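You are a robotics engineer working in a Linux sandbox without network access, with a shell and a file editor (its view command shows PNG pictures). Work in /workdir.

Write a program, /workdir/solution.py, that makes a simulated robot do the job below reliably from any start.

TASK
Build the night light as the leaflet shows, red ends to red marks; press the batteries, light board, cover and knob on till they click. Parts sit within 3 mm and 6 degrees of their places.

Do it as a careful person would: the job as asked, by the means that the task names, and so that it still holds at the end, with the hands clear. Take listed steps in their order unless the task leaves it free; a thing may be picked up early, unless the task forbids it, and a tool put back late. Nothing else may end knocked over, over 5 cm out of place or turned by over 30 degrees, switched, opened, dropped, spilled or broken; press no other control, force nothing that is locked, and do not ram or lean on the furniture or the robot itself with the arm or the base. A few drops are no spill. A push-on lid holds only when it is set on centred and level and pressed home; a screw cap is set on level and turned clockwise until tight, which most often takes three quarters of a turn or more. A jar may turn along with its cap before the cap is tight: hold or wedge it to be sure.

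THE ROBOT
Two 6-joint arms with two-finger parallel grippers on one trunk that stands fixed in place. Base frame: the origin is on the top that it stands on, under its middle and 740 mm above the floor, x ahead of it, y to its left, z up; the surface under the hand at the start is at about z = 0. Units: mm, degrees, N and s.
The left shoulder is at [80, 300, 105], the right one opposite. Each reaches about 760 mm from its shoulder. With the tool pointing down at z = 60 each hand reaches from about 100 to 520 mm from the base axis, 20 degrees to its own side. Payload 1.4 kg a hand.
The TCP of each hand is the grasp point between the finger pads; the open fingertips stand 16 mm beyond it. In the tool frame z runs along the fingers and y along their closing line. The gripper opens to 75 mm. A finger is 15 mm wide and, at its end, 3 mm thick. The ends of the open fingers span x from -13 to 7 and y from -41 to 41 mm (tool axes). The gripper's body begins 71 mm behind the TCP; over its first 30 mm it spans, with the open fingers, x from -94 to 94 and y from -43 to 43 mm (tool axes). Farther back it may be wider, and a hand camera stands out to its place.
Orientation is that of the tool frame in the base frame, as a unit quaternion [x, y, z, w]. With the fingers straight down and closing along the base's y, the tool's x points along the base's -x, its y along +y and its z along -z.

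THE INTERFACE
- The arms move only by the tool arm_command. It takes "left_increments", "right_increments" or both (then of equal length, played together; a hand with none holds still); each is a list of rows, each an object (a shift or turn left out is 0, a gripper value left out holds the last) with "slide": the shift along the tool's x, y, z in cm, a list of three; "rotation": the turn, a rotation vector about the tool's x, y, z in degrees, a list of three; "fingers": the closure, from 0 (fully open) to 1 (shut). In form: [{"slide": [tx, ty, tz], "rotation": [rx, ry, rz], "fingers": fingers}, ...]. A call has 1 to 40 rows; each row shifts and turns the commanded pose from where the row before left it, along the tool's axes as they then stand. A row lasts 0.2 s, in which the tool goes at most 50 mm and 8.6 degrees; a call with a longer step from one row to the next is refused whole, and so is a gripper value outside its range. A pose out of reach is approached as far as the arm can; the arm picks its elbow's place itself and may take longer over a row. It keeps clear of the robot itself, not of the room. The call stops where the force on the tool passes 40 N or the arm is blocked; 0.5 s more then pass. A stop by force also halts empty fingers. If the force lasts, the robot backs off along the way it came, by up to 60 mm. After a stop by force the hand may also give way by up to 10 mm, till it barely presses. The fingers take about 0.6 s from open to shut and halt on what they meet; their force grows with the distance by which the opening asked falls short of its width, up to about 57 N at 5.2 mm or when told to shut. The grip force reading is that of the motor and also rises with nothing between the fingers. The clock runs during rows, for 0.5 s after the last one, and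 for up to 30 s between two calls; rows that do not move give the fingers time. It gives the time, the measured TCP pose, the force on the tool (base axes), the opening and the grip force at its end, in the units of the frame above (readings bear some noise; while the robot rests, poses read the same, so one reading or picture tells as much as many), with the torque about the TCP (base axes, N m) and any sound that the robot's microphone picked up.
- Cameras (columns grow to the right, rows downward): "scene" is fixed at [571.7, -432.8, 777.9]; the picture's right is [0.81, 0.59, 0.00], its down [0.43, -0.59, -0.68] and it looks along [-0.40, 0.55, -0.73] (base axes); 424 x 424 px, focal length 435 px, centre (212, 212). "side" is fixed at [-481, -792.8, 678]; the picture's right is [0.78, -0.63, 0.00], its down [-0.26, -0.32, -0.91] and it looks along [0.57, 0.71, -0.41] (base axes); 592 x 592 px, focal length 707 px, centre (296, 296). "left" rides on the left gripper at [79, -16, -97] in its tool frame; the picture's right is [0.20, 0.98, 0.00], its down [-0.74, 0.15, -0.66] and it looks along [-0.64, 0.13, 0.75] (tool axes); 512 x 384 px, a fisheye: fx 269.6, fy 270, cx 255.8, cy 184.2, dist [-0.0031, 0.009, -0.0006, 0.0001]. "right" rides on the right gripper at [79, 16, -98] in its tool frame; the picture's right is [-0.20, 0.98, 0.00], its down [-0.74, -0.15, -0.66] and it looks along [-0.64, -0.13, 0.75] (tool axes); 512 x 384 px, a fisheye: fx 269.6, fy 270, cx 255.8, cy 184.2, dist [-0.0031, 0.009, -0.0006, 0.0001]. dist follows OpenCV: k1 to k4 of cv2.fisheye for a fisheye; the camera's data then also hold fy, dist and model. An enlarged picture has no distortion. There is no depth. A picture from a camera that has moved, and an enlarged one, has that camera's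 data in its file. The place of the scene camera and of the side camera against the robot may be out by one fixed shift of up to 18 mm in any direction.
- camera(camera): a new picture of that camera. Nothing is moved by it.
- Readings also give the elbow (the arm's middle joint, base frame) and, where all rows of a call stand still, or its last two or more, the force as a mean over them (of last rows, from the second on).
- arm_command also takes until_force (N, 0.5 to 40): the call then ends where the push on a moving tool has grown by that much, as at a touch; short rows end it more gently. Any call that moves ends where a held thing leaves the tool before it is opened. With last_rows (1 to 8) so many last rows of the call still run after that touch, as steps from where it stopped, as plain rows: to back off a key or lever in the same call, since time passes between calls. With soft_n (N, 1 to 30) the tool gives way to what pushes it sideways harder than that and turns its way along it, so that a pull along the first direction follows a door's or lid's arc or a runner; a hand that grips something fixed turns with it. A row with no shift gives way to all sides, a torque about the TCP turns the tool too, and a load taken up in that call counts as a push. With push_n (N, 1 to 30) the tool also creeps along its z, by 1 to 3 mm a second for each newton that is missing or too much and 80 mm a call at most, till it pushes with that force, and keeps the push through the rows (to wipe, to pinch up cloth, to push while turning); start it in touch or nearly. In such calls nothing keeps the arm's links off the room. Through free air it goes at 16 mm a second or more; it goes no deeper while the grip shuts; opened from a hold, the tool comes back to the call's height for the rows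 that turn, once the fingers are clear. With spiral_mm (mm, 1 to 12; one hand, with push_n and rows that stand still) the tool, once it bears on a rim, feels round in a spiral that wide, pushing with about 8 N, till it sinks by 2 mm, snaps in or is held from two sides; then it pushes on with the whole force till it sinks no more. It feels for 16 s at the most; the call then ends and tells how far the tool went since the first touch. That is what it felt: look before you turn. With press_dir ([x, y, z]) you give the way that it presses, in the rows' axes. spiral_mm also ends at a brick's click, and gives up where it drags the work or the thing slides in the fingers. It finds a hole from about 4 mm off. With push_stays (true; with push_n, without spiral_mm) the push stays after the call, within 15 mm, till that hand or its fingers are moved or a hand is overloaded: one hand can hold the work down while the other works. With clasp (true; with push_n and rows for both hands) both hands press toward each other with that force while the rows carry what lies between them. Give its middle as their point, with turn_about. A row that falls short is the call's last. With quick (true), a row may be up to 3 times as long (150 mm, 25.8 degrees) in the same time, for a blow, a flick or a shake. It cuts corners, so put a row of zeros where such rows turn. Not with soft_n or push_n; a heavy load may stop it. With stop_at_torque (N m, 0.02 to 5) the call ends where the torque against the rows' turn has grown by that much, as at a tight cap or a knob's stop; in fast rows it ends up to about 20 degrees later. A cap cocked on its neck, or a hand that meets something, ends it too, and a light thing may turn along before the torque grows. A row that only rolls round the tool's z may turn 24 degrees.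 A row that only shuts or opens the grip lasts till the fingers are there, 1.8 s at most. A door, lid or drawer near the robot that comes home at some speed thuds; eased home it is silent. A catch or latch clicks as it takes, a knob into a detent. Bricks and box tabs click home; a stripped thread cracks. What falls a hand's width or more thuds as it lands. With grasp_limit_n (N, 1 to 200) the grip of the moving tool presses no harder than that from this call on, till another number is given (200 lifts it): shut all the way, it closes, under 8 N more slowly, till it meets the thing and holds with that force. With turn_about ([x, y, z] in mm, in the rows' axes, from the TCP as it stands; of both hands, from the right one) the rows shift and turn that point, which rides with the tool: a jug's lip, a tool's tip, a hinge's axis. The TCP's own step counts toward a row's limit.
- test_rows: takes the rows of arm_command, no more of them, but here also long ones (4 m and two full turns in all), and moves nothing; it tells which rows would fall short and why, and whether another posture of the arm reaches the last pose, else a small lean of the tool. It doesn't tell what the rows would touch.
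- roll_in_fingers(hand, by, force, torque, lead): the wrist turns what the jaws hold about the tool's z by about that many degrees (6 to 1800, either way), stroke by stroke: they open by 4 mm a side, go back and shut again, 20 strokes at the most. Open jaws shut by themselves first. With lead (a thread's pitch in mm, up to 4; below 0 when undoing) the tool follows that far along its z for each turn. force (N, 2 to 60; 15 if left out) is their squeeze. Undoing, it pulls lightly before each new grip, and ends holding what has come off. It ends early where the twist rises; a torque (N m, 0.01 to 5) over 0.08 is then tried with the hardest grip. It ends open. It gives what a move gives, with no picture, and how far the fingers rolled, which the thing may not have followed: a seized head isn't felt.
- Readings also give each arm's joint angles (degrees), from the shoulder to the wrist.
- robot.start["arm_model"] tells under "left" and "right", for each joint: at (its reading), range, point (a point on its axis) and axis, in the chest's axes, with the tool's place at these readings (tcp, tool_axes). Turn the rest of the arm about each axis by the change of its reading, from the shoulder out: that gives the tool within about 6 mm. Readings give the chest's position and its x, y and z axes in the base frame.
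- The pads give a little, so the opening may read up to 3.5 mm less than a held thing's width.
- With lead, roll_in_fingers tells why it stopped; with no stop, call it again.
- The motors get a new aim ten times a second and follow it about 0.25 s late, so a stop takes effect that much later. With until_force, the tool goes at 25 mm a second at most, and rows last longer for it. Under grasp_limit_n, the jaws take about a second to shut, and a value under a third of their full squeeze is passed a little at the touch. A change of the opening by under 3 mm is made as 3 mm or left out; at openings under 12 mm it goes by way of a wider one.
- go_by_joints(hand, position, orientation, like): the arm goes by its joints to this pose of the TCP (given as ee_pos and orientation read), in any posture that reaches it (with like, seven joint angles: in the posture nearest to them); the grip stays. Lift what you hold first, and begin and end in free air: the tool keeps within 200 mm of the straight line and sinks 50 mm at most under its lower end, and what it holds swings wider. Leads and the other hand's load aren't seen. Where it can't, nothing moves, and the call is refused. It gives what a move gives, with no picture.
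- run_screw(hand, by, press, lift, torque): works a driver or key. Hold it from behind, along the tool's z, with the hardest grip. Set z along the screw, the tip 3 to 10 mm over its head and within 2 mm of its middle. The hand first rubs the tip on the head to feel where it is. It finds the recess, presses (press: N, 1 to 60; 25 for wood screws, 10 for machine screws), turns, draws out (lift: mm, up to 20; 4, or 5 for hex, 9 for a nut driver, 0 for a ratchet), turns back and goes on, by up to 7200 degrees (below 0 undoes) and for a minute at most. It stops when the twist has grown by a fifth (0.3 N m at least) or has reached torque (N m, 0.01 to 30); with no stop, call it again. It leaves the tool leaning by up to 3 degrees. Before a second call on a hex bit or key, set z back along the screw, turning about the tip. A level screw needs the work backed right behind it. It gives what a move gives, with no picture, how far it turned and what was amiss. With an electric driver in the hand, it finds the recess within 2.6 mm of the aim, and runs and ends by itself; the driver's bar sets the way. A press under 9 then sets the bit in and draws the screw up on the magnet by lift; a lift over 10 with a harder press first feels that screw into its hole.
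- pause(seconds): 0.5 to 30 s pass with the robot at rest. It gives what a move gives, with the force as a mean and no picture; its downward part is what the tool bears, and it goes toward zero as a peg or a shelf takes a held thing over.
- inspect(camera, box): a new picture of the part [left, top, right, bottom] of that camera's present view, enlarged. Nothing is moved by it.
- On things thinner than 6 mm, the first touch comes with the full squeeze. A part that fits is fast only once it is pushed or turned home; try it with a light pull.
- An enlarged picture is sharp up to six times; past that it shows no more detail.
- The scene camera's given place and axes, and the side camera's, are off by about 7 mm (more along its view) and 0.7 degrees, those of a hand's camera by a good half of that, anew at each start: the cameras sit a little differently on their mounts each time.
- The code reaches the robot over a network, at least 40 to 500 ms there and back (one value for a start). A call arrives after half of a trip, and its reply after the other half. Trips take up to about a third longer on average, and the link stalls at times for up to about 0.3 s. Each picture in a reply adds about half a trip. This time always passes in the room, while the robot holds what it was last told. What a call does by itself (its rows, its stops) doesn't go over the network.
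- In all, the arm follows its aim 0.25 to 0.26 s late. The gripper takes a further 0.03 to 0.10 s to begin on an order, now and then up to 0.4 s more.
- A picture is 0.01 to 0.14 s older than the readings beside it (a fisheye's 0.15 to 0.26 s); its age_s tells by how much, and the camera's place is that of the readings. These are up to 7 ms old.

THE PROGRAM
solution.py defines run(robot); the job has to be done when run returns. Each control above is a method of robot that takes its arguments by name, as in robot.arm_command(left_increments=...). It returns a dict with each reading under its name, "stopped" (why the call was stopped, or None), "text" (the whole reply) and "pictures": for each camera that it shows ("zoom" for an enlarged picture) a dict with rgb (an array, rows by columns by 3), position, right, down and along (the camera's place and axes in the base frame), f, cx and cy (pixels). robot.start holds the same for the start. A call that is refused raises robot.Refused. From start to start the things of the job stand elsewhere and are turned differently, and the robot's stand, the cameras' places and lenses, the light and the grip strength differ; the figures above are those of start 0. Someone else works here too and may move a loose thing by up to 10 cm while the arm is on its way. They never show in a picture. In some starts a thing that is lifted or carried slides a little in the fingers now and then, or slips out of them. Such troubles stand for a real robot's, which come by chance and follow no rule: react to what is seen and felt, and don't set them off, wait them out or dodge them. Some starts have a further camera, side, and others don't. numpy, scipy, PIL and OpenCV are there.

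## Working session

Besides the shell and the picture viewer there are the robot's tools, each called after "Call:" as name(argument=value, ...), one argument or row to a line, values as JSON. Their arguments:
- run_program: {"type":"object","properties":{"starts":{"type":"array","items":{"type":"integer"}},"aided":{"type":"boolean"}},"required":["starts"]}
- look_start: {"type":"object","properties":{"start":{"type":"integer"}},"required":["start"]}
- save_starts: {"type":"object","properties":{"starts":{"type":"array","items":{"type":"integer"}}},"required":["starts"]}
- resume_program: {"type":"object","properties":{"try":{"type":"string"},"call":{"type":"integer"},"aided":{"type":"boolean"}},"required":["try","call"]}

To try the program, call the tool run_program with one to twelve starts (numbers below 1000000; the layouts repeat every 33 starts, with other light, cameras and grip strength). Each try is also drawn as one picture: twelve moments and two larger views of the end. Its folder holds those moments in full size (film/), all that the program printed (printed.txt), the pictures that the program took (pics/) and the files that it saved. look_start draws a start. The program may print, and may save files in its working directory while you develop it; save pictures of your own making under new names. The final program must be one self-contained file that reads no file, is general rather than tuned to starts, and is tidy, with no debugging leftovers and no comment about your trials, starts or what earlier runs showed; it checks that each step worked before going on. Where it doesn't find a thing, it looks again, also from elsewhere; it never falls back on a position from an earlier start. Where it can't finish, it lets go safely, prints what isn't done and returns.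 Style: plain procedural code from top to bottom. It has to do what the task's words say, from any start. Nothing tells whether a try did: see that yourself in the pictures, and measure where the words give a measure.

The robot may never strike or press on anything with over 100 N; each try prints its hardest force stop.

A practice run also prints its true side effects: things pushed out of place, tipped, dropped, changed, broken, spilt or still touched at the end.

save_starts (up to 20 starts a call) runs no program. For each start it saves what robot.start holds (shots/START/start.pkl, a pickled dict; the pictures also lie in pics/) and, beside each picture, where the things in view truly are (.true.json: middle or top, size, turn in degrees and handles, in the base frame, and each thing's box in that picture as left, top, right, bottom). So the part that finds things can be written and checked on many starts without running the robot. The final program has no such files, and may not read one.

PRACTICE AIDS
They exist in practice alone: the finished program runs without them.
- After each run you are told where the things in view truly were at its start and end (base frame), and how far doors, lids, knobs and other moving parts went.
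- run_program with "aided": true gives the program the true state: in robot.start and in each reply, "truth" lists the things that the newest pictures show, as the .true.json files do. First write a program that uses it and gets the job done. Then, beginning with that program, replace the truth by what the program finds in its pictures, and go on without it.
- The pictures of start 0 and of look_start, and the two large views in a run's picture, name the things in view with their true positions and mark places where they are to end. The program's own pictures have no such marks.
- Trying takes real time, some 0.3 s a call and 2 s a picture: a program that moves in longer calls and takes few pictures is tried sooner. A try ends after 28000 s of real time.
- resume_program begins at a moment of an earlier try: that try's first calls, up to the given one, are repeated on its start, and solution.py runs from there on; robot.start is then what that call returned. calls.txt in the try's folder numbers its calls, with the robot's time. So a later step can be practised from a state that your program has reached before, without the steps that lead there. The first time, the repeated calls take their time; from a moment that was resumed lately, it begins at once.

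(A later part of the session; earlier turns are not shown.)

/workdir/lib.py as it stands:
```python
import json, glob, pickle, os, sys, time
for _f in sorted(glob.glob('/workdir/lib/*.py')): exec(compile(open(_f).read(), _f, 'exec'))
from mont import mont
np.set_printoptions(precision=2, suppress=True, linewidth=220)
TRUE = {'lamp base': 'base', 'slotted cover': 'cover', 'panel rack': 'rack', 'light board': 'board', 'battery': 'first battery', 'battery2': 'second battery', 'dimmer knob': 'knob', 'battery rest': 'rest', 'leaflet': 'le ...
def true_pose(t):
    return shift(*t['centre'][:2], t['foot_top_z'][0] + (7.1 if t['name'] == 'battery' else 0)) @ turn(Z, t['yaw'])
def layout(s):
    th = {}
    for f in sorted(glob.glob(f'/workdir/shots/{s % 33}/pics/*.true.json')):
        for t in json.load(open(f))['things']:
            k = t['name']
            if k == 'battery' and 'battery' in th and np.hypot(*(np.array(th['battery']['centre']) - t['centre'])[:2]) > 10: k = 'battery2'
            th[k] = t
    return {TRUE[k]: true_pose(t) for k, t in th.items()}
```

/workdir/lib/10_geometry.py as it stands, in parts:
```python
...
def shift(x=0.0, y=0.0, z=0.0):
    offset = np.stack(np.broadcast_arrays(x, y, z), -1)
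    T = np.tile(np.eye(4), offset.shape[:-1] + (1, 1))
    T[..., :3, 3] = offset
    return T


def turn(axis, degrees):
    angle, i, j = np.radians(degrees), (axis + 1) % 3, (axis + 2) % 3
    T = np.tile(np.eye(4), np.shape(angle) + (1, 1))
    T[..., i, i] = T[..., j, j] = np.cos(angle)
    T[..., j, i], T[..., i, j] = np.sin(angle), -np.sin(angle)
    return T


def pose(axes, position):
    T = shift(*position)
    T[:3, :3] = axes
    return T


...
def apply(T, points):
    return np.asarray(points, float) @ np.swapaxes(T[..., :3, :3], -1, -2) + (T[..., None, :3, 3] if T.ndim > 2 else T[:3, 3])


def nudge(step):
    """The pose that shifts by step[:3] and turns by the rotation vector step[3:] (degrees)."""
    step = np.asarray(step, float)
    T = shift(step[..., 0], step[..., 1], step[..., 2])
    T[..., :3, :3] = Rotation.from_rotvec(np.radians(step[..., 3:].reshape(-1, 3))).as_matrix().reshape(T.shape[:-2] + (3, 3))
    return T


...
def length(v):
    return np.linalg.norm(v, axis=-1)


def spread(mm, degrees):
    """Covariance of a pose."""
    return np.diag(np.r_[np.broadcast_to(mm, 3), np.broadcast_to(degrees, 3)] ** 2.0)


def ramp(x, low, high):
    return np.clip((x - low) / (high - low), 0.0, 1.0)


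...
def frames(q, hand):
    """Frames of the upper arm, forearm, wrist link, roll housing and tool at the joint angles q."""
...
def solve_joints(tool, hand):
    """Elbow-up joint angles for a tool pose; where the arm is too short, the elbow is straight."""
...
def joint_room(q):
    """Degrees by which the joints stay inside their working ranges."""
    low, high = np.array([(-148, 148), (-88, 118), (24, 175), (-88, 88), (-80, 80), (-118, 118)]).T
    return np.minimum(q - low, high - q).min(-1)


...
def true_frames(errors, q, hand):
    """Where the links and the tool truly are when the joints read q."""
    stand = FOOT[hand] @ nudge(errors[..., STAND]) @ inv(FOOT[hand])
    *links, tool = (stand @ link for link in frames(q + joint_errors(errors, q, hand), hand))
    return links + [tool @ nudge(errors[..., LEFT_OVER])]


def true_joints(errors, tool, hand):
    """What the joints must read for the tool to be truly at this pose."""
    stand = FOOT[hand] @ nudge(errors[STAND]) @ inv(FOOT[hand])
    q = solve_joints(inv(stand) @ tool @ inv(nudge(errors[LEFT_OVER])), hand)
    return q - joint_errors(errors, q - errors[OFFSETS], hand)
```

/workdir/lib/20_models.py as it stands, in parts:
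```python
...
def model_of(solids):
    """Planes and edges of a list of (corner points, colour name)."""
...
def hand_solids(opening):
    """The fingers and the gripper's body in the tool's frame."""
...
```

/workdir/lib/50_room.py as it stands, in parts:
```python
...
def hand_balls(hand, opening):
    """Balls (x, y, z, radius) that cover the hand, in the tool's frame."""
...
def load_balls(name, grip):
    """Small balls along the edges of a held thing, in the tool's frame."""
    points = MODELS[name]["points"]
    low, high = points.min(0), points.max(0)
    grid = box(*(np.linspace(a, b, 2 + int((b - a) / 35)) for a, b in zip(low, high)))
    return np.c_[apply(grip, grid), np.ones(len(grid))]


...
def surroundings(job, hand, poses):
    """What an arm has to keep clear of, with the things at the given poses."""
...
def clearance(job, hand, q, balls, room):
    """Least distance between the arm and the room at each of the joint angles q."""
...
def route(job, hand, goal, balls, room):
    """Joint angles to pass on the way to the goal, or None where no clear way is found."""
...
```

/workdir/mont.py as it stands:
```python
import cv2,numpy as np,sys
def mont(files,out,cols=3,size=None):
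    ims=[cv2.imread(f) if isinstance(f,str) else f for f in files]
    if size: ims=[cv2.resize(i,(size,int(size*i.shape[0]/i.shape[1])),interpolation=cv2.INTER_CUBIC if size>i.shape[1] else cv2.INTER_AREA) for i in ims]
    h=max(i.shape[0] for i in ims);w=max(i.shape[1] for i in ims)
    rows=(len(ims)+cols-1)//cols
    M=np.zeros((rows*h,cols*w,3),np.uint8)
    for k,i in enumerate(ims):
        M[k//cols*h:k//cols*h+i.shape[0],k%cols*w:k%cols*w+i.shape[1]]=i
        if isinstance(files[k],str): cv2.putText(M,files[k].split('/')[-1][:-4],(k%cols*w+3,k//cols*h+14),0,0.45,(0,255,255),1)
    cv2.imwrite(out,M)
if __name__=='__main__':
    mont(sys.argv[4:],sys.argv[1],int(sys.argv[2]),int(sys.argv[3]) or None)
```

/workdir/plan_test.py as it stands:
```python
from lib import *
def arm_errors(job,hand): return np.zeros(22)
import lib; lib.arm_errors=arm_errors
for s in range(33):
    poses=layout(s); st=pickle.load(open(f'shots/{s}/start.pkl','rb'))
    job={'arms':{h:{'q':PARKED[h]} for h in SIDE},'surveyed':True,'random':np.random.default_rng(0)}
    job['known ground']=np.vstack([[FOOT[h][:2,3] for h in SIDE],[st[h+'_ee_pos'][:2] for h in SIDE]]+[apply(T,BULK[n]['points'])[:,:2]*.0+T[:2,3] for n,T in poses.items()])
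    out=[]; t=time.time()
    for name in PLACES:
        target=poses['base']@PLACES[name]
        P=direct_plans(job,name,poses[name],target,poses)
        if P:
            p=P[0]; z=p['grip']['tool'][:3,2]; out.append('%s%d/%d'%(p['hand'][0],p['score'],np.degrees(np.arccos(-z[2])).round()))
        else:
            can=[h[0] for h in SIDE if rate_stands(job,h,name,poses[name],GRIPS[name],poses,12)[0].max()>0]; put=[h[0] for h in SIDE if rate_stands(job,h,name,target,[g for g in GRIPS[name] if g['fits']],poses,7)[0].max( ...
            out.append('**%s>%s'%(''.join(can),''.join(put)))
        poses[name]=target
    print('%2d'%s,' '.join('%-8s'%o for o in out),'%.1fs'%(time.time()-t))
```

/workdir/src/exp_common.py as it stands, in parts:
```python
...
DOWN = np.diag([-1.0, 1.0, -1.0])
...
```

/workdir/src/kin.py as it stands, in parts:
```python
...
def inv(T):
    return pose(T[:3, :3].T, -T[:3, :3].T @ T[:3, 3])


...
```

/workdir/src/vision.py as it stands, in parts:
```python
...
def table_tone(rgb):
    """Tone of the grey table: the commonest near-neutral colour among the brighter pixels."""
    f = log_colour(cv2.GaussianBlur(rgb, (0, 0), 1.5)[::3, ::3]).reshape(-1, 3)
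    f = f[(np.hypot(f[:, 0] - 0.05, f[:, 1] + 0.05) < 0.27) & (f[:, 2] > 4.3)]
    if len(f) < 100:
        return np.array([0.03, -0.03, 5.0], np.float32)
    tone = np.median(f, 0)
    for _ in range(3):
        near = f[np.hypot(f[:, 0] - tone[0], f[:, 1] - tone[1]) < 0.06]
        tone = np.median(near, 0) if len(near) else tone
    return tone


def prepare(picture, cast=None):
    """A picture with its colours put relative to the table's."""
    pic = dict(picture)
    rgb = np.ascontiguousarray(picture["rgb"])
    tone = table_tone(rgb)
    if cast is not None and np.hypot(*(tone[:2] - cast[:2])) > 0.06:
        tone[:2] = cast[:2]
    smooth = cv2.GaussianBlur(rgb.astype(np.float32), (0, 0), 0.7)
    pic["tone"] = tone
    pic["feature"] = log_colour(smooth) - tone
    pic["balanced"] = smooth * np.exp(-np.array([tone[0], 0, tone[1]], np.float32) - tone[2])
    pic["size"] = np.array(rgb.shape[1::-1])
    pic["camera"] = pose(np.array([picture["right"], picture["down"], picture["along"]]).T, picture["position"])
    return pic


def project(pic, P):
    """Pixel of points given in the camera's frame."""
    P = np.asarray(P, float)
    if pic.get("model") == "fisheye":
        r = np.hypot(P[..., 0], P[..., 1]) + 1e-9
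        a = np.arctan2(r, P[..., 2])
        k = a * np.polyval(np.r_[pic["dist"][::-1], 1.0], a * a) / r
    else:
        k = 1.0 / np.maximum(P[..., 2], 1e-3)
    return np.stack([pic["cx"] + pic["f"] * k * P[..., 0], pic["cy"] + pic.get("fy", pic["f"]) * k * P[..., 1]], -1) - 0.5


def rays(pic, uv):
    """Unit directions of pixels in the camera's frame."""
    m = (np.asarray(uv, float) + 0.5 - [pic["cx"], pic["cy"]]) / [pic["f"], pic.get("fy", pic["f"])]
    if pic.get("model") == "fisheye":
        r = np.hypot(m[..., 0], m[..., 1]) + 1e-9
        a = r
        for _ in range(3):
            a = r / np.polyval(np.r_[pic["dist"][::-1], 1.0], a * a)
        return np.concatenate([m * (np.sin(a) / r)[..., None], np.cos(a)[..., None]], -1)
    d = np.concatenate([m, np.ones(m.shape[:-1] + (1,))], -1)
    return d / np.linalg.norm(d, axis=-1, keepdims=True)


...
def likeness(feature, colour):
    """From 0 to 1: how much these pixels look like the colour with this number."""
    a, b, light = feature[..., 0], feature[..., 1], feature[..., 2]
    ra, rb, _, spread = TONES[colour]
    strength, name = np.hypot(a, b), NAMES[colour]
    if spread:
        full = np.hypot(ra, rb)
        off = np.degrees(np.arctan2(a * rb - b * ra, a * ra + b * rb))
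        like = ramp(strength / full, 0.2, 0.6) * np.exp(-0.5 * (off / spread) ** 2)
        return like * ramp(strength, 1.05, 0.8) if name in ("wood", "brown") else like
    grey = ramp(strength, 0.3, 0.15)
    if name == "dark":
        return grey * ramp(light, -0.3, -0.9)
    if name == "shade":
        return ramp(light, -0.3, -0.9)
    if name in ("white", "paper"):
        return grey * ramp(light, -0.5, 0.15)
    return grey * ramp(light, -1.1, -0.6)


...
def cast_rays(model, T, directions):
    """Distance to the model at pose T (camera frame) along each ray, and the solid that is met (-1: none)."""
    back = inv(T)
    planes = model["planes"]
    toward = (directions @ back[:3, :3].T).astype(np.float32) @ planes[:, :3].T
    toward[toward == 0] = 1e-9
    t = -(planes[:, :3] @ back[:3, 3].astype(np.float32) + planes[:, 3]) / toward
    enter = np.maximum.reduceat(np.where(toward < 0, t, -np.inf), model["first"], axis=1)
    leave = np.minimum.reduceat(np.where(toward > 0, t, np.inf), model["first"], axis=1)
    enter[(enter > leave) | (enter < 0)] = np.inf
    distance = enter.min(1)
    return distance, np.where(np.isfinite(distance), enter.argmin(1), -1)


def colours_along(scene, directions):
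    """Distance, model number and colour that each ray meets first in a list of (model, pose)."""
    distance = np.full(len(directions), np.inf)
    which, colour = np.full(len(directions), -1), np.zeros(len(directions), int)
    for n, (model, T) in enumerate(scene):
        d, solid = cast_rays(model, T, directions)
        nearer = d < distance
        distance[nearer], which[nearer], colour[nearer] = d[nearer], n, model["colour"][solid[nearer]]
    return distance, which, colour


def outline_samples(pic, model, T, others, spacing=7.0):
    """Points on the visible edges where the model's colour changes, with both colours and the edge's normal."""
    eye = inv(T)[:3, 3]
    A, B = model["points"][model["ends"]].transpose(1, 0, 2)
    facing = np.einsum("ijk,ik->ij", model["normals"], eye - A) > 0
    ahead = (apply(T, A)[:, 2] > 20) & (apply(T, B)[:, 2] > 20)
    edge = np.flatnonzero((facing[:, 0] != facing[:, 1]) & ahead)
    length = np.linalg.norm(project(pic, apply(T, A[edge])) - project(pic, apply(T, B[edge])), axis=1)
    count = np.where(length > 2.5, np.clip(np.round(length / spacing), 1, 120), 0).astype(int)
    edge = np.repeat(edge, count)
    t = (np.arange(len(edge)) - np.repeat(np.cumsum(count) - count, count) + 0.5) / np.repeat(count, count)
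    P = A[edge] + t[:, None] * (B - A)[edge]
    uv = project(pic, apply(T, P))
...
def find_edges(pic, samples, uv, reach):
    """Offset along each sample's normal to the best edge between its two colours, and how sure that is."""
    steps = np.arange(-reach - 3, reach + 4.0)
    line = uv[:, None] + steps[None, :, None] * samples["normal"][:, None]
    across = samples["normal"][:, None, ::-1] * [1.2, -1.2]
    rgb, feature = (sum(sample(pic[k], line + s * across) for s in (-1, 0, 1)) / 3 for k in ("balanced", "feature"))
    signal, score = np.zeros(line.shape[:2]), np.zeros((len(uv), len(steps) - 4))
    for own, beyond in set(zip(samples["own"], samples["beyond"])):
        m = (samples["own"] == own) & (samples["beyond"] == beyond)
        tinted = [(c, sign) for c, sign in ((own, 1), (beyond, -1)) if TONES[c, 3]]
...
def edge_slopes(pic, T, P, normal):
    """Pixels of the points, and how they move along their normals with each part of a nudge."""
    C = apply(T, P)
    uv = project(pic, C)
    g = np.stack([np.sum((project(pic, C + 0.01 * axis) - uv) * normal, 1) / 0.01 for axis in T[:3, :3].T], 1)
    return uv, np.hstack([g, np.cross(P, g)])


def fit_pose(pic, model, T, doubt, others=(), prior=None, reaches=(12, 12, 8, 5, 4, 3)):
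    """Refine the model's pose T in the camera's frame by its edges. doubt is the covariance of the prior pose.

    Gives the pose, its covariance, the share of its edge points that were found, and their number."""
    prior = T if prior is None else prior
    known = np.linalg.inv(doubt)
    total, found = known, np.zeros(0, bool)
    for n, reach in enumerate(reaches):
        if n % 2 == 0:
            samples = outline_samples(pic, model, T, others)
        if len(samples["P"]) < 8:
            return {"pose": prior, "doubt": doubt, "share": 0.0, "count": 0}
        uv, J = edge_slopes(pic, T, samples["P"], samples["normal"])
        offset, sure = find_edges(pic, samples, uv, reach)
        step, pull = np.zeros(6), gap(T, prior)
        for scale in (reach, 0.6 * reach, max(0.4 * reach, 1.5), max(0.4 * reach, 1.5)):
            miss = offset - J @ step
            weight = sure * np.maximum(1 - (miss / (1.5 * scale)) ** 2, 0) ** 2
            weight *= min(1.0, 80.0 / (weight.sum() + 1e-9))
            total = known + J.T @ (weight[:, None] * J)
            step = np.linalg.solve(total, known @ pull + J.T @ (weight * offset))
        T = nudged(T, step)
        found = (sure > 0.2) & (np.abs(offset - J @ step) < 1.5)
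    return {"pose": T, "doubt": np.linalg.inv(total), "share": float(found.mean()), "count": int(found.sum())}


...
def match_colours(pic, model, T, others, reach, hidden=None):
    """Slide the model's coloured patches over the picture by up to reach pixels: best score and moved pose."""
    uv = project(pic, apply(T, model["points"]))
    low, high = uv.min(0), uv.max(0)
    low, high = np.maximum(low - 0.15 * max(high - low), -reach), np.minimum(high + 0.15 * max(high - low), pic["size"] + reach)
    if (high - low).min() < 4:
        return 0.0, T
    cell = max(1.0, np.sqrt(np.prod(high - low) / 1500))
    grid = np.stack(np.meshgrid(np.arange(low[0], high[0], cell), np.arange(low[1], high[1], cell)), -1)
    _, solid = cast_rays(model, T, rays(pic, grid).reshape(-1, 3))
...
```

View /workdir/v/a.png

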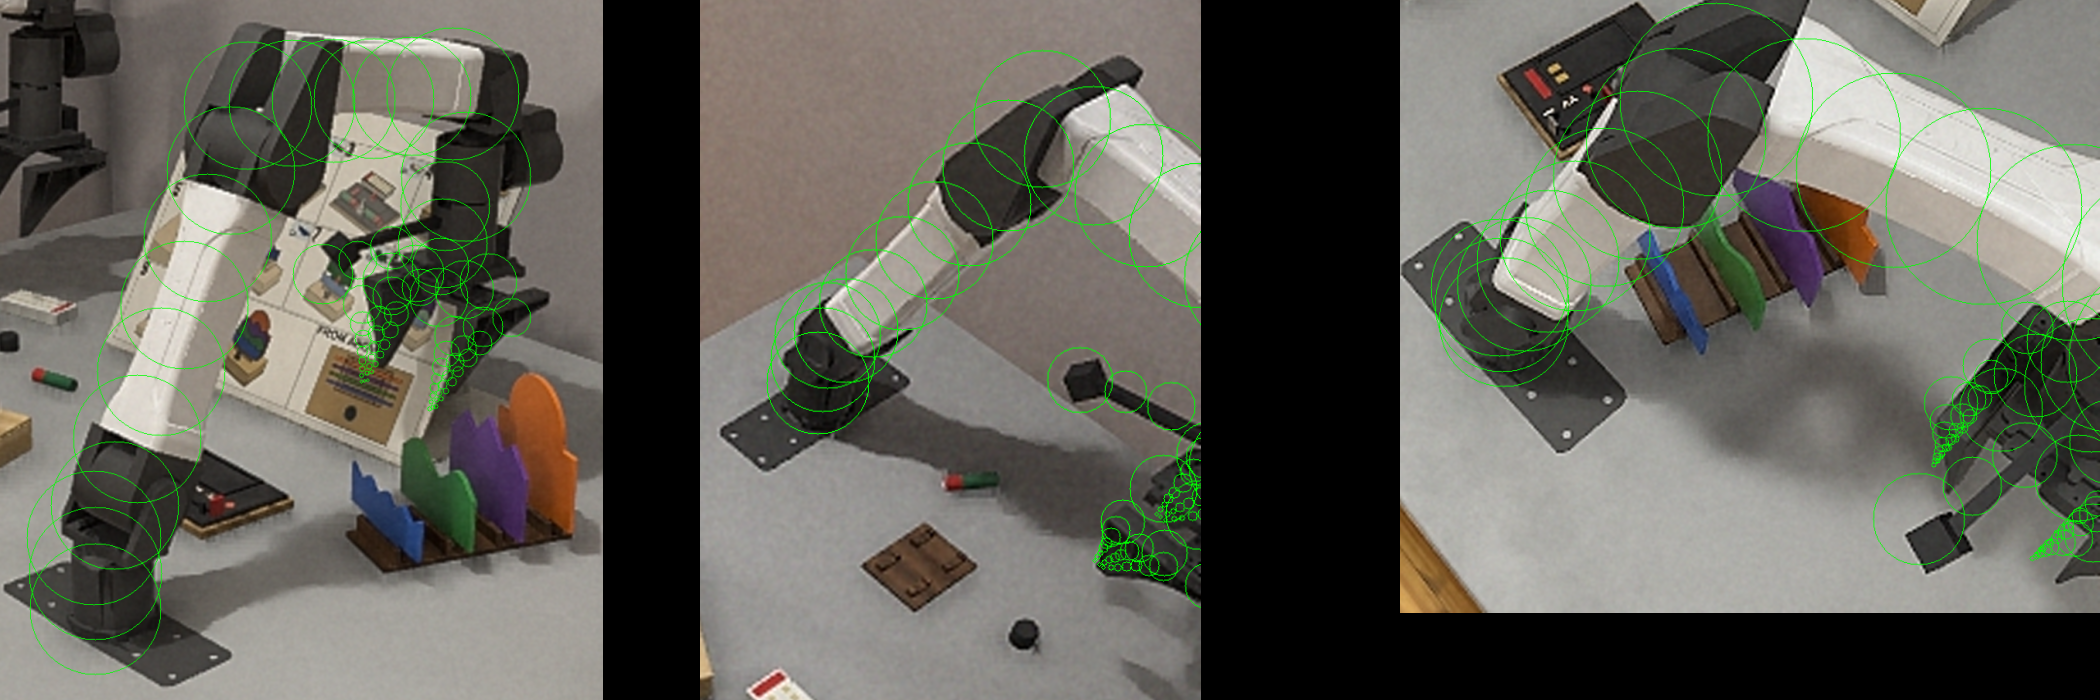

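```bash
cd /workdir
cat > lib/30_vision.py <<'EOF'
# ---------------------------------------------------------------- pictures

def log_colour(rgb):
    v = np.log(np.asarray(rgb, np.float32) + 6.0)
    return np.stack([v[..., 0] - v[..., 1], v[..., 2] - v[..., 1], v.mean(-1)], -1)


def table_tone(rgb):
    """Tone of the grey table: the commonest near-neutral colour among the brighter pixels."""
    f = log_colour(cv2.GaussianBlur(rgb, (0, 0), 1.5)[::3, ::3]).reshape(-1, 3)
    f = f[(np.hypot(f[:, 0] - 0.05, f[:, 1] + 0.05) < 0.27) & (f[:, 2] > 4.3)]
    if len(f) < 100:
        return np.array([0.03, -0.03, 5.0], np.float32)
    tone = np.median(f, 0)
    for _ in range(3):
        near = f[np.hypot(f[:, 0] - tone[0], f[:, 1] - tone[1]) < 0.06]
        tone = np.median(near, 0) if len(near) else tone
    return tone


def prepare(picture, usual=None):
    """A picture with its colours put relative to the table's; usual is the tone that this camera mostly shows."""
    pic = dict(picture)
    rgb = np.ascontiguousarray(picture["rgb"])
    tone = table_tone(rgb)
    if usual is not None and (length(tone[:2] - usual[:2]) > 0.06 or abs(tone[2] - usual[2]) > 0.35):
        tone = usual
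    smooth = cv2.GaussianBlur(rgb.astype(np.float32), (0, 0), 0.7)
    pic["tone"] = tone
    pic["feature"] = log_colour(smooth) - tone
    pic["balanced"] = smooth * np.exp(-np.array([tone[0], 0, tone[1]], np.float32) - tone[2])
    pic["size"] = np.array(rgb.shape[1::-1])
    pic["camera"] = pose(np.array([picture["right"], picture["down"], picture["along"]]).T, picture["position"])
    return pic


def project(pic, P):
    """Pixel of points given in the camera's frame."""
    P = np.asarray(P, float)
    if pic.get("model") == "fisheye":
        r = np.hypot(P[..., 0], P[..., 1]) + 1e-9
        a = np.arctan2(r, P[..., 2])
        k = a * np.polyval(np.r_[pic["dist"][::-1], 1.0], np.minimum(a * a, 2.0)) / r
    else:
        k = 1.0 / np.maximum(P[..., 2], 1e-3)
    return np.stack([pic["cx"] + pic["f"] * k * P[..., 0], pic["cy"] + pic.get("fy", pic["f"]) * k * P[..., 1]], -1) - 0.5


def rays(pic, uv):
    """Unit directions of pixels in the camera's frame."""
    m = (np.asarray(uv, float) + 0.5 - [pic["cx"], pic["cy"]]) / [pic["f"], pic.get("fy", pic["f"])]
    if pic.get("model") == "fisheye":
        r = np.hypot(m[..., 0], m[..., 1]) + 1e-9
        a = r
        for _ in range(3):
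            a = r / np.polyval(np.r_[pic["dist"][::-1], 1.0], a * a)
        return np.concatenate([m * (np.sin(a) / r)[..., None], np.cos(a)[..., None]], -1)
    d = np.concatenate([m, np.ones(m.shape[:-1] + (1,))], -1)
    return d / length(d)[..., None]


def inside(pic, uv, border=0.0):
    return np.all((uv >= border) & (uv <= pic["size"] - 1 - border), -1)


def sample(image, uv):
    uv = uv.astype(np.float32)
    return cv2.remap(image, uv[..., 0], uv[..., 1], cv2.INTER_LINEAR, borderMode=cv2.BORDER_REPLICATE)


def likeness(feature, colour):
    """From 0 to 1: how much these pixels look like the colour with this number."""
    a, b, light = feature[..., 0], feature[..., 1], feature[..., 2]
    ra, rb, _, width = TONES[colour]
    strength, name = np.hypot(a, b), NAMES[colour]
    if width:
        off = np.degrees(np.arctan2(a * rb - b * ra, a * ra + b * rb))
        like = ramp(strength / np.hypot(ra, rb), 0.2, 0.6) * np.exp(-0.5 * (off / width) ** 2)
        return like * ramp(strength, 1.05, 0.8) if name in ("wood", "brown") else like
    grey = ramp(strength, 0.3, 0.15)
    if name == "dark":
        return grey * ramp(light, -0.3, -0.9)
    if name == "shade":
        return ramp(light, -0.3, -0.9)
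    if name in ("white", "paper"):
        return grey * ramp(light, -0.5, 0.15)
    return grey * ramp(light, -1.1, -0.6)


def colour_map(pic, colour, blur):
    key = ("map", colour, blur)
    if key not in pic:
        pic[key] = cv2.GaussianBlur(likeness(pic["feature"], colour).astype(np.float32), (0, 0), blur)
    return pic[key]


# ---------------------------------------------------------------- fitting a shape to a picture

def cast_rays(model, T, directions):
    """Distance to the model at pose T (camera frame) along each ray, and the solid that is met (-1: none)."""
    back = inv(T)
    planes = model["planes"]
    toward = (directions @ back[:3, :3].T).astype(np.float32) @ planes[:, :3].T
    toward[toward == 0] = 1e-9
    t = -(planes[:, :3] @ back[:3, 3].astype(np.float32) + planes[:, 3]) / toward
    enter = np.maximum.reduceat(np.where(toward < 0, t, -np.inf), model["first"], axis=1)
    leave = np.minimum.reduceat(np.where(toward > 0, t, np.inf), model["first"], axis=1)
    enter[(enter > leave) | (enter < 0)] = np.inf
    distance = enter.min(1)
    return distance, np.where(np.isfinite(distance), enter.argmin(1), -1)


def colours_along(scene, directions):
    """Distance, model number and colour that each ray meets first in a list of (model, pose)."""
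    distance = np.full(len(directions), np.inf)
    which, colour = np.full(len(directions), -1), np.zeros(len(directions), int)
    for n, (model, T) in enumerate(scene):
        d, solid = cast_rays(model, T, directions)
        nearer = d < distance
        distance[nearer], which[nearer], colour[nearer] = d[nearer], n, model["colour"][solid[nearer]]
    return distance, which, colour


def outline_samples(pic, model, T, others, spacing=7.0):
    """Points on the visible edges where the model's colour changes, with both colours and the edge's normal."""
    eye = inv(T)[:3, 3]
    A, B = model["points"][model["ends"]].transpose(1, 0, 2)
    facing = np.einsum("ijk,ik->ij", model["normals"], eye - A) > 0
    ahead = (apply(T, A)[:, 2] > 20) & (apply(T, B)[:, 2] > 20)
    edge = np.flatnonzero((facing[:, 0] != facing[:, 1]) & ahead)
    pixels = length(project(pic, apply(T, A[edge])) - project(pic, apply(T, B[edge])))
    count = np.where(pixels > 2.5, np.clip(np.round(pixels / spacing), 1, 120), 0).astype(int)
    edge = np.repeat(edge, count)
    t = (np.arange(len(edge)) - np.repeat(np.cumsum(count) - count, count) + 0.5) / np.repeat(count, count)
    P = A[edge] + t[:, None] * (B - A)[edge]
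    uv = project(pic, apply(T, P))
    keep = inside(pic, uv, 4)
    edge, t, P, uv = edge[keep], t[keep], P[keep], uv[keep]
    way = project(pic, apply(T, P + 1e-3 * (B - A)[edge])) - uv
    normal = way[:, ::-1] * [1, -1] / (length(way)[:, None] + 1e-12)
    outward = model["normals"][edge].sum(1)
    normal *= np.sign(np.sum((project(pic, apply(T, P + 0.01 * outward)) - uv) * normal, 1))[:, None]
    probes = rays(pic, uv[None] + np.array([-2.2, -0.3, 0.3, 2.2])[:, None, None] * normal).reshape(-1, 3)
    distance, which, colour = (v.reshape(4, -1) for v in colours_along([(model, T)] + list(others), probes))
    own, depth = model["colour"][model["owner"][edge]], length(apply(T, P))
    keep = (which[1] == 0) & (colour[0] == own) & (colour[1] == own) & (colour[2] != own) & (colour[2] == colour[3])
    keep &= (distance[1] > depth - 4.0) & (distance[2] > depth - 1.5) & (distance[3] > depth - 4.0)
    for side in (-7.0, 7.0):
        keep &= colours_along(others, rays(pic, uv + side * normal))[0] > depth - 2.0
    return {"edge": edge[keep], "t": t[keep], "P": P[keep], "normal": normal[keep], "own": own[keep], "beyond": colour[2][keep]}


def find_edges(pic, samples, uv, reach):
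    """Offset along each sample's normal to the best edge between its two colours, and how sure that is."""
    steps = np.arange(-reach - 3, reach + 4.0)
    line = uv[:, None] + steps[None, :, None] * samples["normal"][:, None]
    across = samples["normal"][:, None, ::-1] * [1.2, -1.2]
    rgb, feature = (sum(sample(pic[k], line + s * across) for s in (-1, 0, 1)) / 3 for k in ("balanced", "feature"))
    signal, score = np.zeros(line.shape[:2]), np.zeros((len(uv), len(steps) - 4))
    for own, beyond in set(zip(samples["own"], samples["beyond"])):
        m = (samples["own"] == own) & (samples["beyond"] == beyond)
        tinted = [(c, sign) for c, sign in ((own, 1), (beyond, -1)) if TONES[c, 3]]
        brighter = np.sign(TONES[own, 2] - TONES[beyond, 2])
        if not tinted or "shade" in (NAMES[own], NAMES[beyond]):
            signal[m] = brighter * rgb[m].mean(-1)
            light = brighter * feature[m][..., 2]
            score[m] = ramp(light[:, :-4] - light[:, 4:], 0.05, 0.4)
            if NAMES[own] == "dark":
                score[m] *= ramp(np.hypot(feature[m][:, :-4, 0], feature[m][:, :-4, 1]), 0.45, 0.25)
            continue
        for c, sign in tinted:
            hue = np.exp([TONES[c, 0], 0, TONES[c, 1]])
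            hue -= hue.mean()
            signal[m] += sign * rgb[m] @ (hue / length(hue))
            like = sign * likeness(feature[m], c)
            score[m] += ramp(like[:, :-4] - like[:, 4:], 0.05, 0.5) / len(tinted)
    slope = signal[:, 1:-3] - signal[:, 3:-1]
    left, mid, right = slope[:, :-2], slope[:, 1:-1], slope[:, 2:]
    peak = (mid >= left) & (mid > right) & (mid > 0.01)
    offset = steps[3:-3] + np.where(peak, 0.5 * (left - right) / np.minimum(left - 2 * mid + right, -1e-9), 0)
    sure = peak * score[:, 1:-1] * np.sqrt(np.maximum(mid, 0) / (mid.max(1, keepdims=True).clip(1e-6)))
    sure *= inside(pic, line[:, 3:-3], 2)
    best = (sure * np.exp(-0.5 * (offset / (0.7 * reach)) ** 2)).argmax(1)
    rows = np.arange(len(uv))
    return offset[rows, best], sure[rows, best]


def edge_slopes(pic, T, P, normal):
    """Pixels of the points, and how they move along their normals with each part of a nudge."""
    C = apply(T, P)
    uv = project(pic, C)
    g = np.stack([np.sum((project(pic, C + 0.01 * axis) - uv) * normal, 1) / 0.01 for axis in T[:3, :3].T], 1)
    return uv, np.hstack([g, np.radians(np.cross(P, g))])


def fit_pose(pic, model, T, doubt, others=(), prior=None, reaches=(12, 12, 8, 5, 4, 3)):
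    """Refine the model's pose T in the camera's frame by its edges. doubt is the covariance of the prior pose.

    Gives the pose, its covariance, the share of its edge points that were found, and their number."""
    prior = T if prior is None else prior
    known = inv(doubt)
    for n, reach in enumerate(reaches):
        if n % 2 == 0:
            samples = outline_samples(pic, model, T, others)
        if len(samples["P"]) < 8:
            return {"pose": prior, "doubt": doubt, "share": 0.0, "count": 0}
        uv, J = edge_slopes(pic, T, samples["P"], samples["normal"])
        offset, sure = find_edges(pic, samples, uv, reach)
        step, pull = np.zeros(6), gap(T, prior)
        for scale in (reach, 0.6 * reach, max(0.4 * reach, 1.5), max(0.4 * reach, 1.5)):
            weight = sure * np.maximum(1 - ((offset - J @ step) / (1.5 * scale)) ** 2, 0) ** 2
            weight *= min(1.0, 80.0 / (weight.sum() + 1e-9))
            total = known + J.T @ (weight[:, None] * J)
            step = np.linalg.solve(total, known @ pull + J.T @ (weight * offset))
        T = T @ nudge(step)
        found = (sure > 0.2) & (np.abs(offset - J @ step) < 1.5)
    return {"pose": T, "doubt": inv(total), "share": float(found.mean()), "count": int(found.sum())}


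def match_colours(pic, model, T, others, reach):
    """Slide the model's coloured patches over the picture by up to reach pixels: best score and moved pose."""
    uv = project(pic, apply(T, model["points"]))
    low, high = uv.min(0), uv.max(0)
    rim = 0.15 * max(high - low)
    low, high = np.maximum(low - rim, -reach), np.minimum(high + rim, pic["size"] + reach)
    if (high - low).min() < 4:
        return 0.0, T
    cell = max(1.0, np.sqrt(np.prod(high - low) / 1500))
    grid = np.stack(np.meshgrid(np.arange(low[0], high[0], cell), np.arange(low[1], high[1], cell)), -1)
    _, solid = cast_rays(model, T, rays(pic, grid).reshape(-1, 3))
    label = np.where(solid >= 0, model["colour"][solid], -1).reshape(grid.shape[:2])
    n = int(np.ceil(reach / cell))
    wide = np.stack(np.meshgrid(*(low[k] + cell * np.arange(-n, label.shape[1 - k] + n) for k in (0, 1))), -1)
    behind = colours_along(others, rays(pic, wide).reshape(-1, 3))[0] > length(apply(T, model["points"])).min()
    seen = (inside(pic, wide) & behind.reshape(wide.shape[:2])).astype(np.float32)
    score, shares = np.zeros((2 * n + 1, 2 * n + 1)), 0.0
    for colour in np.unique(label[label >= 0]):
        area = (label == colour).astype(np.float32)
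        ring = cv2.dilate(area, np.ones((7, 7))) - area
        like = sample(colour_map(pic, colour, round(0.5 * cell + 0.5)), wide) * seen
        means = [cv2.matchTemplate(like, m, cv2.TM_CCORR) / (cv2.matchTemplate(seen, m, cv2.TM_CCORR) + 0.25 * m.sum() + 1)
                 for m in (area, ring)]
        share = min(area.sum(), 25.0) * (1.0 if TONES[colour, 3] or NAMES[colour] == "dark" else 0.3)
        score += 1.25 * share * (means[0] - means[1])
        shares += share
    if not shares:
        return 0.0, T
    v, u = np.unravel_index(score.argmax(), score.shape)
    middle = (low + high) / 2
    a, b = rays(pic, middle), rays(pic, middle + cell * np.array([u - n, v - n]))
    return float(score.max() / shares), nudge(np.r_[0, 0, 0, np.degrees(np.cross(a, b))]) @ T


EOF
cat > lib/40_belief.py <<'EOF'
# ---------------------------------------------------------------- what is known: one Kalman filter for arms and things

ARM_PART = {hand: np.arange(22) + 22 * n for n, hand in enumerate(SIDE)}
THING_PART = {name: np.arange(6) + 44 + 6 * n for n, name in enumerate(MODELS)}


def arm_errors(job, hand):
    return job["state"][ARM_PART[hand]]


def tool_pose(job, hand):
    return true_frames(arm_errors(job, hand), job["arms"][hand]["q"], hand)[-1]


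def camera_pose(job, hand):
    return tool_pose(job, hand) @ job["arms"][hand]["mount"]


def thing_pose(job, name):
    if name in job["fitted"]:
        return thing_pose(job, "base") @ job["fitted"][name]
    return job["anchors"][name] @ nudge(job["state"][THING_PART[name]])


def thing_poses(job):
    """Poses of all the things that are known and in no hand."""
    return {name: thing_pose(job, name) for name in (*job["anchors"], *job["fitted"])}


def expect(job, name, T, doubt):
    """Forget what was known of a thing, and take it to be about at T."""
    part = THING_PART[name]
    job["fitted"].pop(name, None)
    job["anchors"][name], job["state"][part] = T, 0
    job["doubt"][part], job["doubt"][:, part] = 0, 0
    job["doubt"][np.ix_(part, part)] = doubt


def loosen(job, name, mm, degrees):
    """Allow for a thing having slid on the table."""
    part = THING_PART[name]
    job["doubt"][np.ix_(part, part)] += spread((mm, mm, 0), (0, 0, degrees))


def predict(job, hand, name, state):
    """A thing's pose in the frame of a hand's camera, and how that depends on the state."""
    part, arm = np.r_[ARM_PART[hand], THING_PART[name]], job["arms"][hand]
    states = state[part] + 0.01 * np.eye(29, 28, -1)
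    T = inv(true_frames(states[:, :22], np.tile(arm["q"], (29, 1)), hand)[-1] @ arm["mount"]) @ job["anchors"][name] @ nudge(states[:, 22:])
    slopes = np.zeros((6, len(state)))
    slopes[:, part] = gap(T[0], T[1:]).T / 0.01
    return T[0], slopes


def renew_left_over(job, hand):
    """The unexplained part of an arm's error holds only near where it was last seen."""
    arm, part = job["arms"][hand], ARM_PART[hand][LEFT_OVER]
    keep = 0.8 * np.exp(-length((arm["q"] - arm["looked from"]) * JOINT_TRAVEL) / 200)
    arm["looked from"] = arm["q"]
    job["state"][part] *= keep
    job["doubt"][part] *= keep
    job["doubt"][:, part] *= keep
    job["doubt"][part, part] += (1 - keep ** 2) * ARM_SPREAD[LEFT_OVER] ** 2


def believe(job, hand, name, fit):
    """Take in a thing's fitted pose, unless it is too unlike what was expected."""
    state, doubt = job["state"], job["doubt"]
    noise = fit["doubt"] + spread(0.15 + length(fit["pose"][:3, 3]) / 2000, 0.15)
    for _ in range(3):
        T, slopes = predict(job, hand, name, state)
        surprise = gap(T, fit["pose"]) + slopes @ (state - job["state"])
        weight = inv(slopes @ doubt @ slopes.T + noise)
        oddness = surprise @ weight @ surprise
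        if oddness > 16:
            weight = inv(slopes @ doubt @ slopes.T + noise * oddness / 16)
        gain = doubt @ slopes.T @ weight
        state = job["state"] + gain @ surprise
    fit["oddness"] = oddness
    if oddness > 80:
        return False
    doubt = doubt - gain @ slopes @ doubt
    job["state"], job["doubt"] = state, (doubt + doubt.T) / 2
    return True


EOF
cat > lib/55_motion.py <<'EOF'
# ---------------------------------------------------------------- moving

class Trouble(Exception):
    pass


def read_pose(reply, hand):
    return pose(Rotation.from_quat(reply[hand + "_orientation"]).as_matrix(), reply[hand + "_ee_pos"])


def take_readings(job, reply):
    for hand, arm in job["arms"].items():
        arm["read"] = read_pose(reply, hand)
        arm["q"] = solve_joints(arm["read"], hand)
        arm["opening"], arm["force"] = reply[hand + "_opening"], np.array(reply[hand + "_force"])
    job["clicks"] += "click" in reply["text"].lower()


def rows_through(start, poses):
    steps = gap(np.array([start, *poses[:-1]]), np.array(poses))
    return [{"slide": (step[:3] / 10).tolist(), "rotation": step[3:].tolist()} for step in steps]


def send(job, hand, poses, opening=None, **options):
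    """Command the tool through poses as the arm reads them. Gives why the arm stopped, or None."""
    arm = job["arms"][hand]
    rows = rows_through(arm["aim"], poses)
    if opening is not None:
        rows[0]["fingers"] = float(np.clip(1 - opening / 75, 0, 1))
    for k in range(0, len(rows), 40):
        reply = job["robot"].arm_command(**{hand + "_increments": rows[k:k + 40]}, **options)
        take_readings(job, reply)
        if reply["stopped"]:
            arm["aim"] = arm["read"]
            return reply["stopped"]
    arm["aim"] = poses[-1]
    return None


def as_read(job, hand, tools):
    """What the arm reads when its tool is truly at these poses."""
    return frames(true_joints(arm_errors(job, hand), tools, hand), hand)[-1]


def aimed_pose(job, hand):
    return true_frames(arm_errors(job, hand), solve_joints(job["arms"][hand]["aim"], hand), hand)[-1]


def glide(job, hand, goal, stride=10.0, **options):
    """Move the tool straight to a true pose, by at most stride mm a row."""
    start = aimed_pose(job, hand)
    step = gap(start, goal)
    count = int(max(length(step[:3]) / stride, length(step[3:]) / 4)) + 1
    poses = as_read(job, hand, start @ nudge(step * np.arange(1, count + 1)[:, None] / count))
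    return send(job, hand, list(poses), **options)


def settle(job, hand, goal, within=0.8, tries=4, point=(0, 0, 0)):
    """Steer by the readings until a point of the tool is where it is at the true pose goal."""
    arm, at = job["arms"][hand], shift(*point)
    for _ in range(tries):
        arm["aim"] = as_read(job, hand, goal) if length(gap(arm["aim"], as_read(job, hand, goal))) < 1e-6 else arm["aim"]
        miss = gap(tool_pose(job, hand) @ at, goal @ at)
        if length(miss[:3]) < within and length(miss[3:]) < 1.0:
            return True
        wanted = as_read(job, hand, goal)
        send(job, hand, [arm["aim"] @ nudge(np.clip(0.7 * gap(arm["read"], wanted), -np.r_[20, 20, 20, 4, 4, 4], np.r_[20, 20, 20, 4, 4, 4]))])
        arm["aim"] = wanted
    return False


def swing(job, hand, stops, stride=35.0, **options):
    """Move by the joints through these stops. Tells whether the arm got there."""
    arm, poses = job["arms"][hand], []
    q = solve_joints(arm["aim"], hand)
    for stop in stops:
        path = frames(np.linspace(q, stop, 41), hand)[-1]
        steps = gap(path[:-1], path[1:])
        count = int(1.5 * 40 * max(length(steps[:, :3]).max() / stride, length(steps[:, 3:]).max() / 8)) + 1
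        ease = np.arange(1, count + 1) / count
        poses += list(frames(q + (stop - q) * (ease ** 2 * (3 - 2 * ease))[:, None], hand)[-1])
        q = stop
    stopped = send(job, hand, poses + poses[-1:], **options)
    miss = gap(arm["read"], arm["aim"])
    if length(miss[:3]) > 15 or length(miss[3:]) > 5:
        arm["aim"] = arm["read"]
        return False
    return not stopped


def arm_balls(job, hand, opening=None):
    """Balls that cover a hand and what it holds."""
    arm = job["arms"][hand]
    balls = hand_balls(hand, max(arm["opening"], opening or 0))
    return np.vstack([balls, load_balls(arm["holds"], arm["grip"])]) if arm["holds"] else balls


def travel(job, hand, goal, opening=None):
    """Go round whatever is in the way to the joint angles goal. Tells whether the arm got there."""
    for _ in range(3):
        stops = route(job, hand, goal, arm_balls(job, hand, opening), surroundings(job, hand, thing_poses(job)))
        if stops and swing(job, hand, stops, 25.0 if job["arms"][hand]["holds"] else 40.0, opening=opening):
            return True
    return False


def park(job, hand):
    return length(job["arms"][hand]["q"] - PARKED[hand]) < 3 or travel(job, hand, PARKED[hand])


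def set_fingers(job, hand, opening, **options):
    send(job, hand, [job["arms"][hand]["aim"]] * 3, opening, **options)


EOF
cat > lib/57_looking.py <<'EOF'
# ---------------------------------------------------------------- looking with a hand's camera

def zoom(job, hand, points, rim=10.0):
    """An enlarged picture that holds these points of the camera's frame, as far as they are in view."""
    lens = job["arms"][hand]["lens"]
    uv = project(lens, points)
    low, high = np.clip(uv.min(0) - rim, 0, lens["size"]), np.clip(uv.max(0) + rim, 0, lens["size"])
    side = np.clip(max(high - low), 56, 300)
    corner = np.clip((low + high - side) / 2, 0, lens["size"] - side)
    reply = job["robot"].inspect(camera=hand, box=[int(v) for v in (*corner, *(corner + side))])
    pic = prepare(reply["pictures"]["zoom"], job["arms"][hand]["tone"])
    pic["hand"] = model_of(hand_solids(job["arms"][hand]["opening"])), inv(job["arms"][hand]["mount"])
    return pic


def in_sight(job, hand, pic, but):
    """The shapes that the hand's camera may show, in its frame, save the named one."""
    arm, back = job["arms"][hand], inv(camera_pose(job, hand))
    things = {name: back @ T for name, T in thing_poses(job).items()}
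    if arm["holds"]:
        things[arm["holds"]] = inv(arm["mount"]) @ arm["grip"]
    scene = [pic["hand"]]
    for name, T in things.items():
        uv = project(pic, apply(T, BULK[name]["points"]))
        if name != but and T[2, 3] > 0 and (uv.max(0) > 0).all() and (uv.min(0) < pic["size"]).all():
            scene.append((MODELS[name], T))
    return scene


def pixel_doubt(pic, model, T, doubt):
    """By how many pixels the outline may be off."""
    corners = box(*zip(model["points"].min(0), model["points"].max(0)))
    moves = apply(T @ nudge(np.linalg.cholesky(doubt).T), corners)
    return float(np.median(length(length(project(pic, moves) - project(pic, apply(T, corners))).T)))


def fit_near(pic, model, T, doubt, others):
    """Fit a shape that is expected at T."""
    off = pixel_doubt(pic, model, T, doubt)
    wide = doubt * 4 + spread(0.5, 0.3)
    fits = [fit_pose(pic, model, T, wide, others, reaches=(14, 10, 8, 5, 4, 3) if off > 3 else (8, 6, 4, 3))]
    if off > 6 or fits[0]["share"] < 0.7:
        start = match_colours(pic, model, T, others, min(3 * off + 10, 150))[1]
        fits.append(fit_pose(pic, model, start, wide, others, T, (18, 14, 10, 8, 5, 4, 3, 3)))
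    return max(fits, key=lambda fit: fit["share"] * fit["count"] ** 0.3)


def sighted(fit):
    return fit["share"] > 0.55 and fit["count"] >= 20


def observe(job, hand, name, pic=None):
    """Look at a thing where it is expected and take in what is seen. Tells whether it was there."""
    renew_left_over(job, hand)
    T, slopes = predict(job, hand, name, job["state"])
    doubt, model = slopes @ job["doubt"] @ slopes.T, MODELS[name]
    if pic is None:
        pic = zoom(job, hand, apply(T, model["points"]), 8 + 2 * pixel_doubt(job["arms"][hand]["lens"], model, T, doubt))
    others = in_sight(job, hand, pic, name)
    fit = fit_near(pic, model, T, doubt, others)
    seen = sighted(fit) and believe(job, hand, name, fit)
    TRACE(job, "observe", name, pic, T, fit, others)
    return seen


def observe_held(job, hand, doubt, pic=None):
    """See how a thing sits in the fingers. Tells whether it is there."""
    arm = job["arms"][hand]
    name, T = arm["holds"], inv(arm["mount"]) @ arm["grip"]
    if pic is None:
        pic = zoom(job, hand, apply(T, MODELS[name]["points"]), 16)
    others = in_sight(job, hand, pic, name)
    fit = fit_near(pic, MODELS[name], T, doubt, others)
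    if sighted(fit):
        arm["grip"] = arm["mount"] @ fit["pose"]
    TRACE(job, "held", name, pic, T, fit, others)
    return sighted(fit)


def find_mount(job, hand):
    """Find where the camera truly sits on the hand from the outline of the fingers at three openings."""
    arm = job["arms"][hand]
    T, doubt = inv(arm["mount"]), spread(4.5, 0.4)
    for opening in (45, 15, 75):
        set_fingers(job, hand, opening)
        pic = zoom(job, hand, apply(T, box((-20, 6), (-opening / 2 - 12, opening / 2 + 12), (-35, 16))), 18)
        model, _ = pic["hand"]
        body = [(model_of([(box((-94, 20), (-80, 80), (-92, -50)), "dark")]), T)]
        fit = fit_pose(pic, model, T, doubt, body, reaches=(40, 30, 20, 14, 8, 5, 4, 3))
        TRACE(job, "mount", model, pic, T, fit, body)
        if fit["share"] > 0.7:
            T, doubt = fit["pose"], fit["doubt"] + spread(0.1, 0.02)
    arm["mount"] = inv(T)
    return doubt[0, 0] < 1


def view_quality(job, hand, q, points, distance):
    """From 0 to 1: how well the hand's camera shows each point from each of the joint angles q."""
    arm = job["arms"][hand]
    camera = true_frames(arm_errors(job, hand), q, hand)[-1] @ arm["mount"]
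    local = apply(inv(camera), points)
    uv, far = project(arm["lens"], local), length(local)
    framed = ramp(uv[..., 1], 8, 30) * ramp(uv[..., 1], 165, 140) * ramp(np.abs(uv[..., 0] - 256), 235, 190)
    steep = ramp((camera[:, 2, 3:] - points[:, 2]) / far, 0.35, 0.7)
    return framed * steep / (1 + ((far - distance) / distance) ** 2 * np.where(far > distance, 2.0, 4.0))


def choose_view(job, hand, points, weights, distance, unlike=None):
    """Go where the hand's camera shows most of the weighted points. Gives how well it shows each, or None."""
    arm, random = job["arms"][hand], job["random"]
    count = 1500
    targets = points[random.choice(len(points), count, p=weights / weights.sum())]
    aims = turn(Z, random.uniform(-180, 180, count)) @ turn(X, random.uniform(0, 55, count)) @ turn(Z, random.uniform(-180, 180, count))
    cameras = shift(*targets.T) @ aims @ DOWN @ shift(z=-distance * random.uniform(0.7, 1.8, count)) @ turn(X, -21)
    q = true_joints(arm_errors(job, hand), cameras @ inv(arm["mount"]), hand)
    q = q[joint_room(q) > 4]
    if not len(q):
        return None
    quality = view_quality(job, hand, q, points, distance)
    score = quality @ weights / (1 + length((q - arm["q"]) * JOINT_TRAVEL) / 1500)
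    if unlike is not None:
        eyes = (frames(q, hand)[-1] @ arm["mount"])[:, :3, 3]
        score *= ramp(length(eyes - unlike), 40, 140)
    room, balls = surroundings(job, hand, thing_poses(job)), arm_balls(job, hand)
    order = np.argsort(-score)[:150]
    order = order[(score[order] > 0) & (clearance(job, hand, q[order], balls, room) > 25)]
    for k in order[:4]:
        if travel(job, hand, q[k]):
            return quality[k]
    return None


EOF
cat > lib/90_run.py <<'EOF'
# ---------------------------------------------------------------- the job

def begin(robot):
    """All that the program knows and keeps up to date."""
    job = {"robot": robot, "random": np.random.default_rng(0), "clicks": 0, "surveyed": False, "anchors": {}, "fitted": {},
           "state": np.zeros(44 + 6 * len(MODELS)), "doubt": np.diag(np.r_[ARM_SPREAD, ARM_SPREAD, np.zeros(6 * len(MODELS))] ** 2),
           "arms": {hand: {"holds": None, "looked from": np.zeros(6)} for hand in SIDE}}
    take_readings(job, robot.start)
    for hand, arm in job["arms"].items():
        lens = prepare(robot.start["pictures"].get(hand) or robot.camera(camera=hand)["pictures"][hand])
        arm.update(aim=arm["read"], lens=lens, tone=lens["tone"], mount=inv(arm["read"]) @ lens["camera"])
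    job["known ground"] = np.array([T[:2, 3] for hand, arm in job["arms"].items() for T in (FOOT[hand], arm["read"])])
    return job


def raise_hand(job, hand):
    """Up and back, where nothing on the table can be met."""
    arm = job["arms"][hand]
    q = arm["q"]
    outward = turn(Z, q[0]) @ turn(Y, -15) @ turn(Z, -q[0])
    lifted = shift(z=70) @ pose(outward[:3, :3] @ arm["read"][:3, :3], arm["read"][:3, 3])
    if glide(job, hand, lifted, 20) or not swing(job, hand, [np.r_[q[0], PARKED[hand][1:5], q[5]]]):
        raise Trouble("the " + hand + " arm is blocked")


EOF
python3 - <<'EOF'
import sys; sys.path.insert(0,'/workdir')
from lib import *
q=np.array([0,25.6,76.1,79.3,0,0]); T=frames(q,'left')[-1]
lifted=shift(z=70)@pose(turn(Y,-15)[:3,:3]@T[:3,:3],T[:3,3]); q1=solve_joints(lifted,'left'); print(q1)
for k in np.linspace(0,1,6):
    F=frames(q1+(np.r_[0,PARKED['left'][1:5],0]-q1)*k,'left'); B=apply(F[-1],hand_balls('left',75)[:,:3]); print(F[-1][:3,3].round(),B[:,0].max().round(),B[:,2].min().round(),F[3][:3,3].round())
EOF
```

```text
[ 0.   12.81 76.25 76.94 -0.    0.  ]
[398. 300. 183.] 463.0 168.0 [400. 300. 355.]
[372. 300. 222.] 429.0 208.0 [355. 300. 393.]
[342. 300. 256.] 389.0 242.0 [305. 300. 424.]
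[308. 300. 284.] 346.0 270.0 [252. 300. 447.]
[272. 300. 306.] 299.0 292.0 [197. 300. 461.]
[234. 300. 321.] 250.0 308.0 [142. 300. 466.]
```

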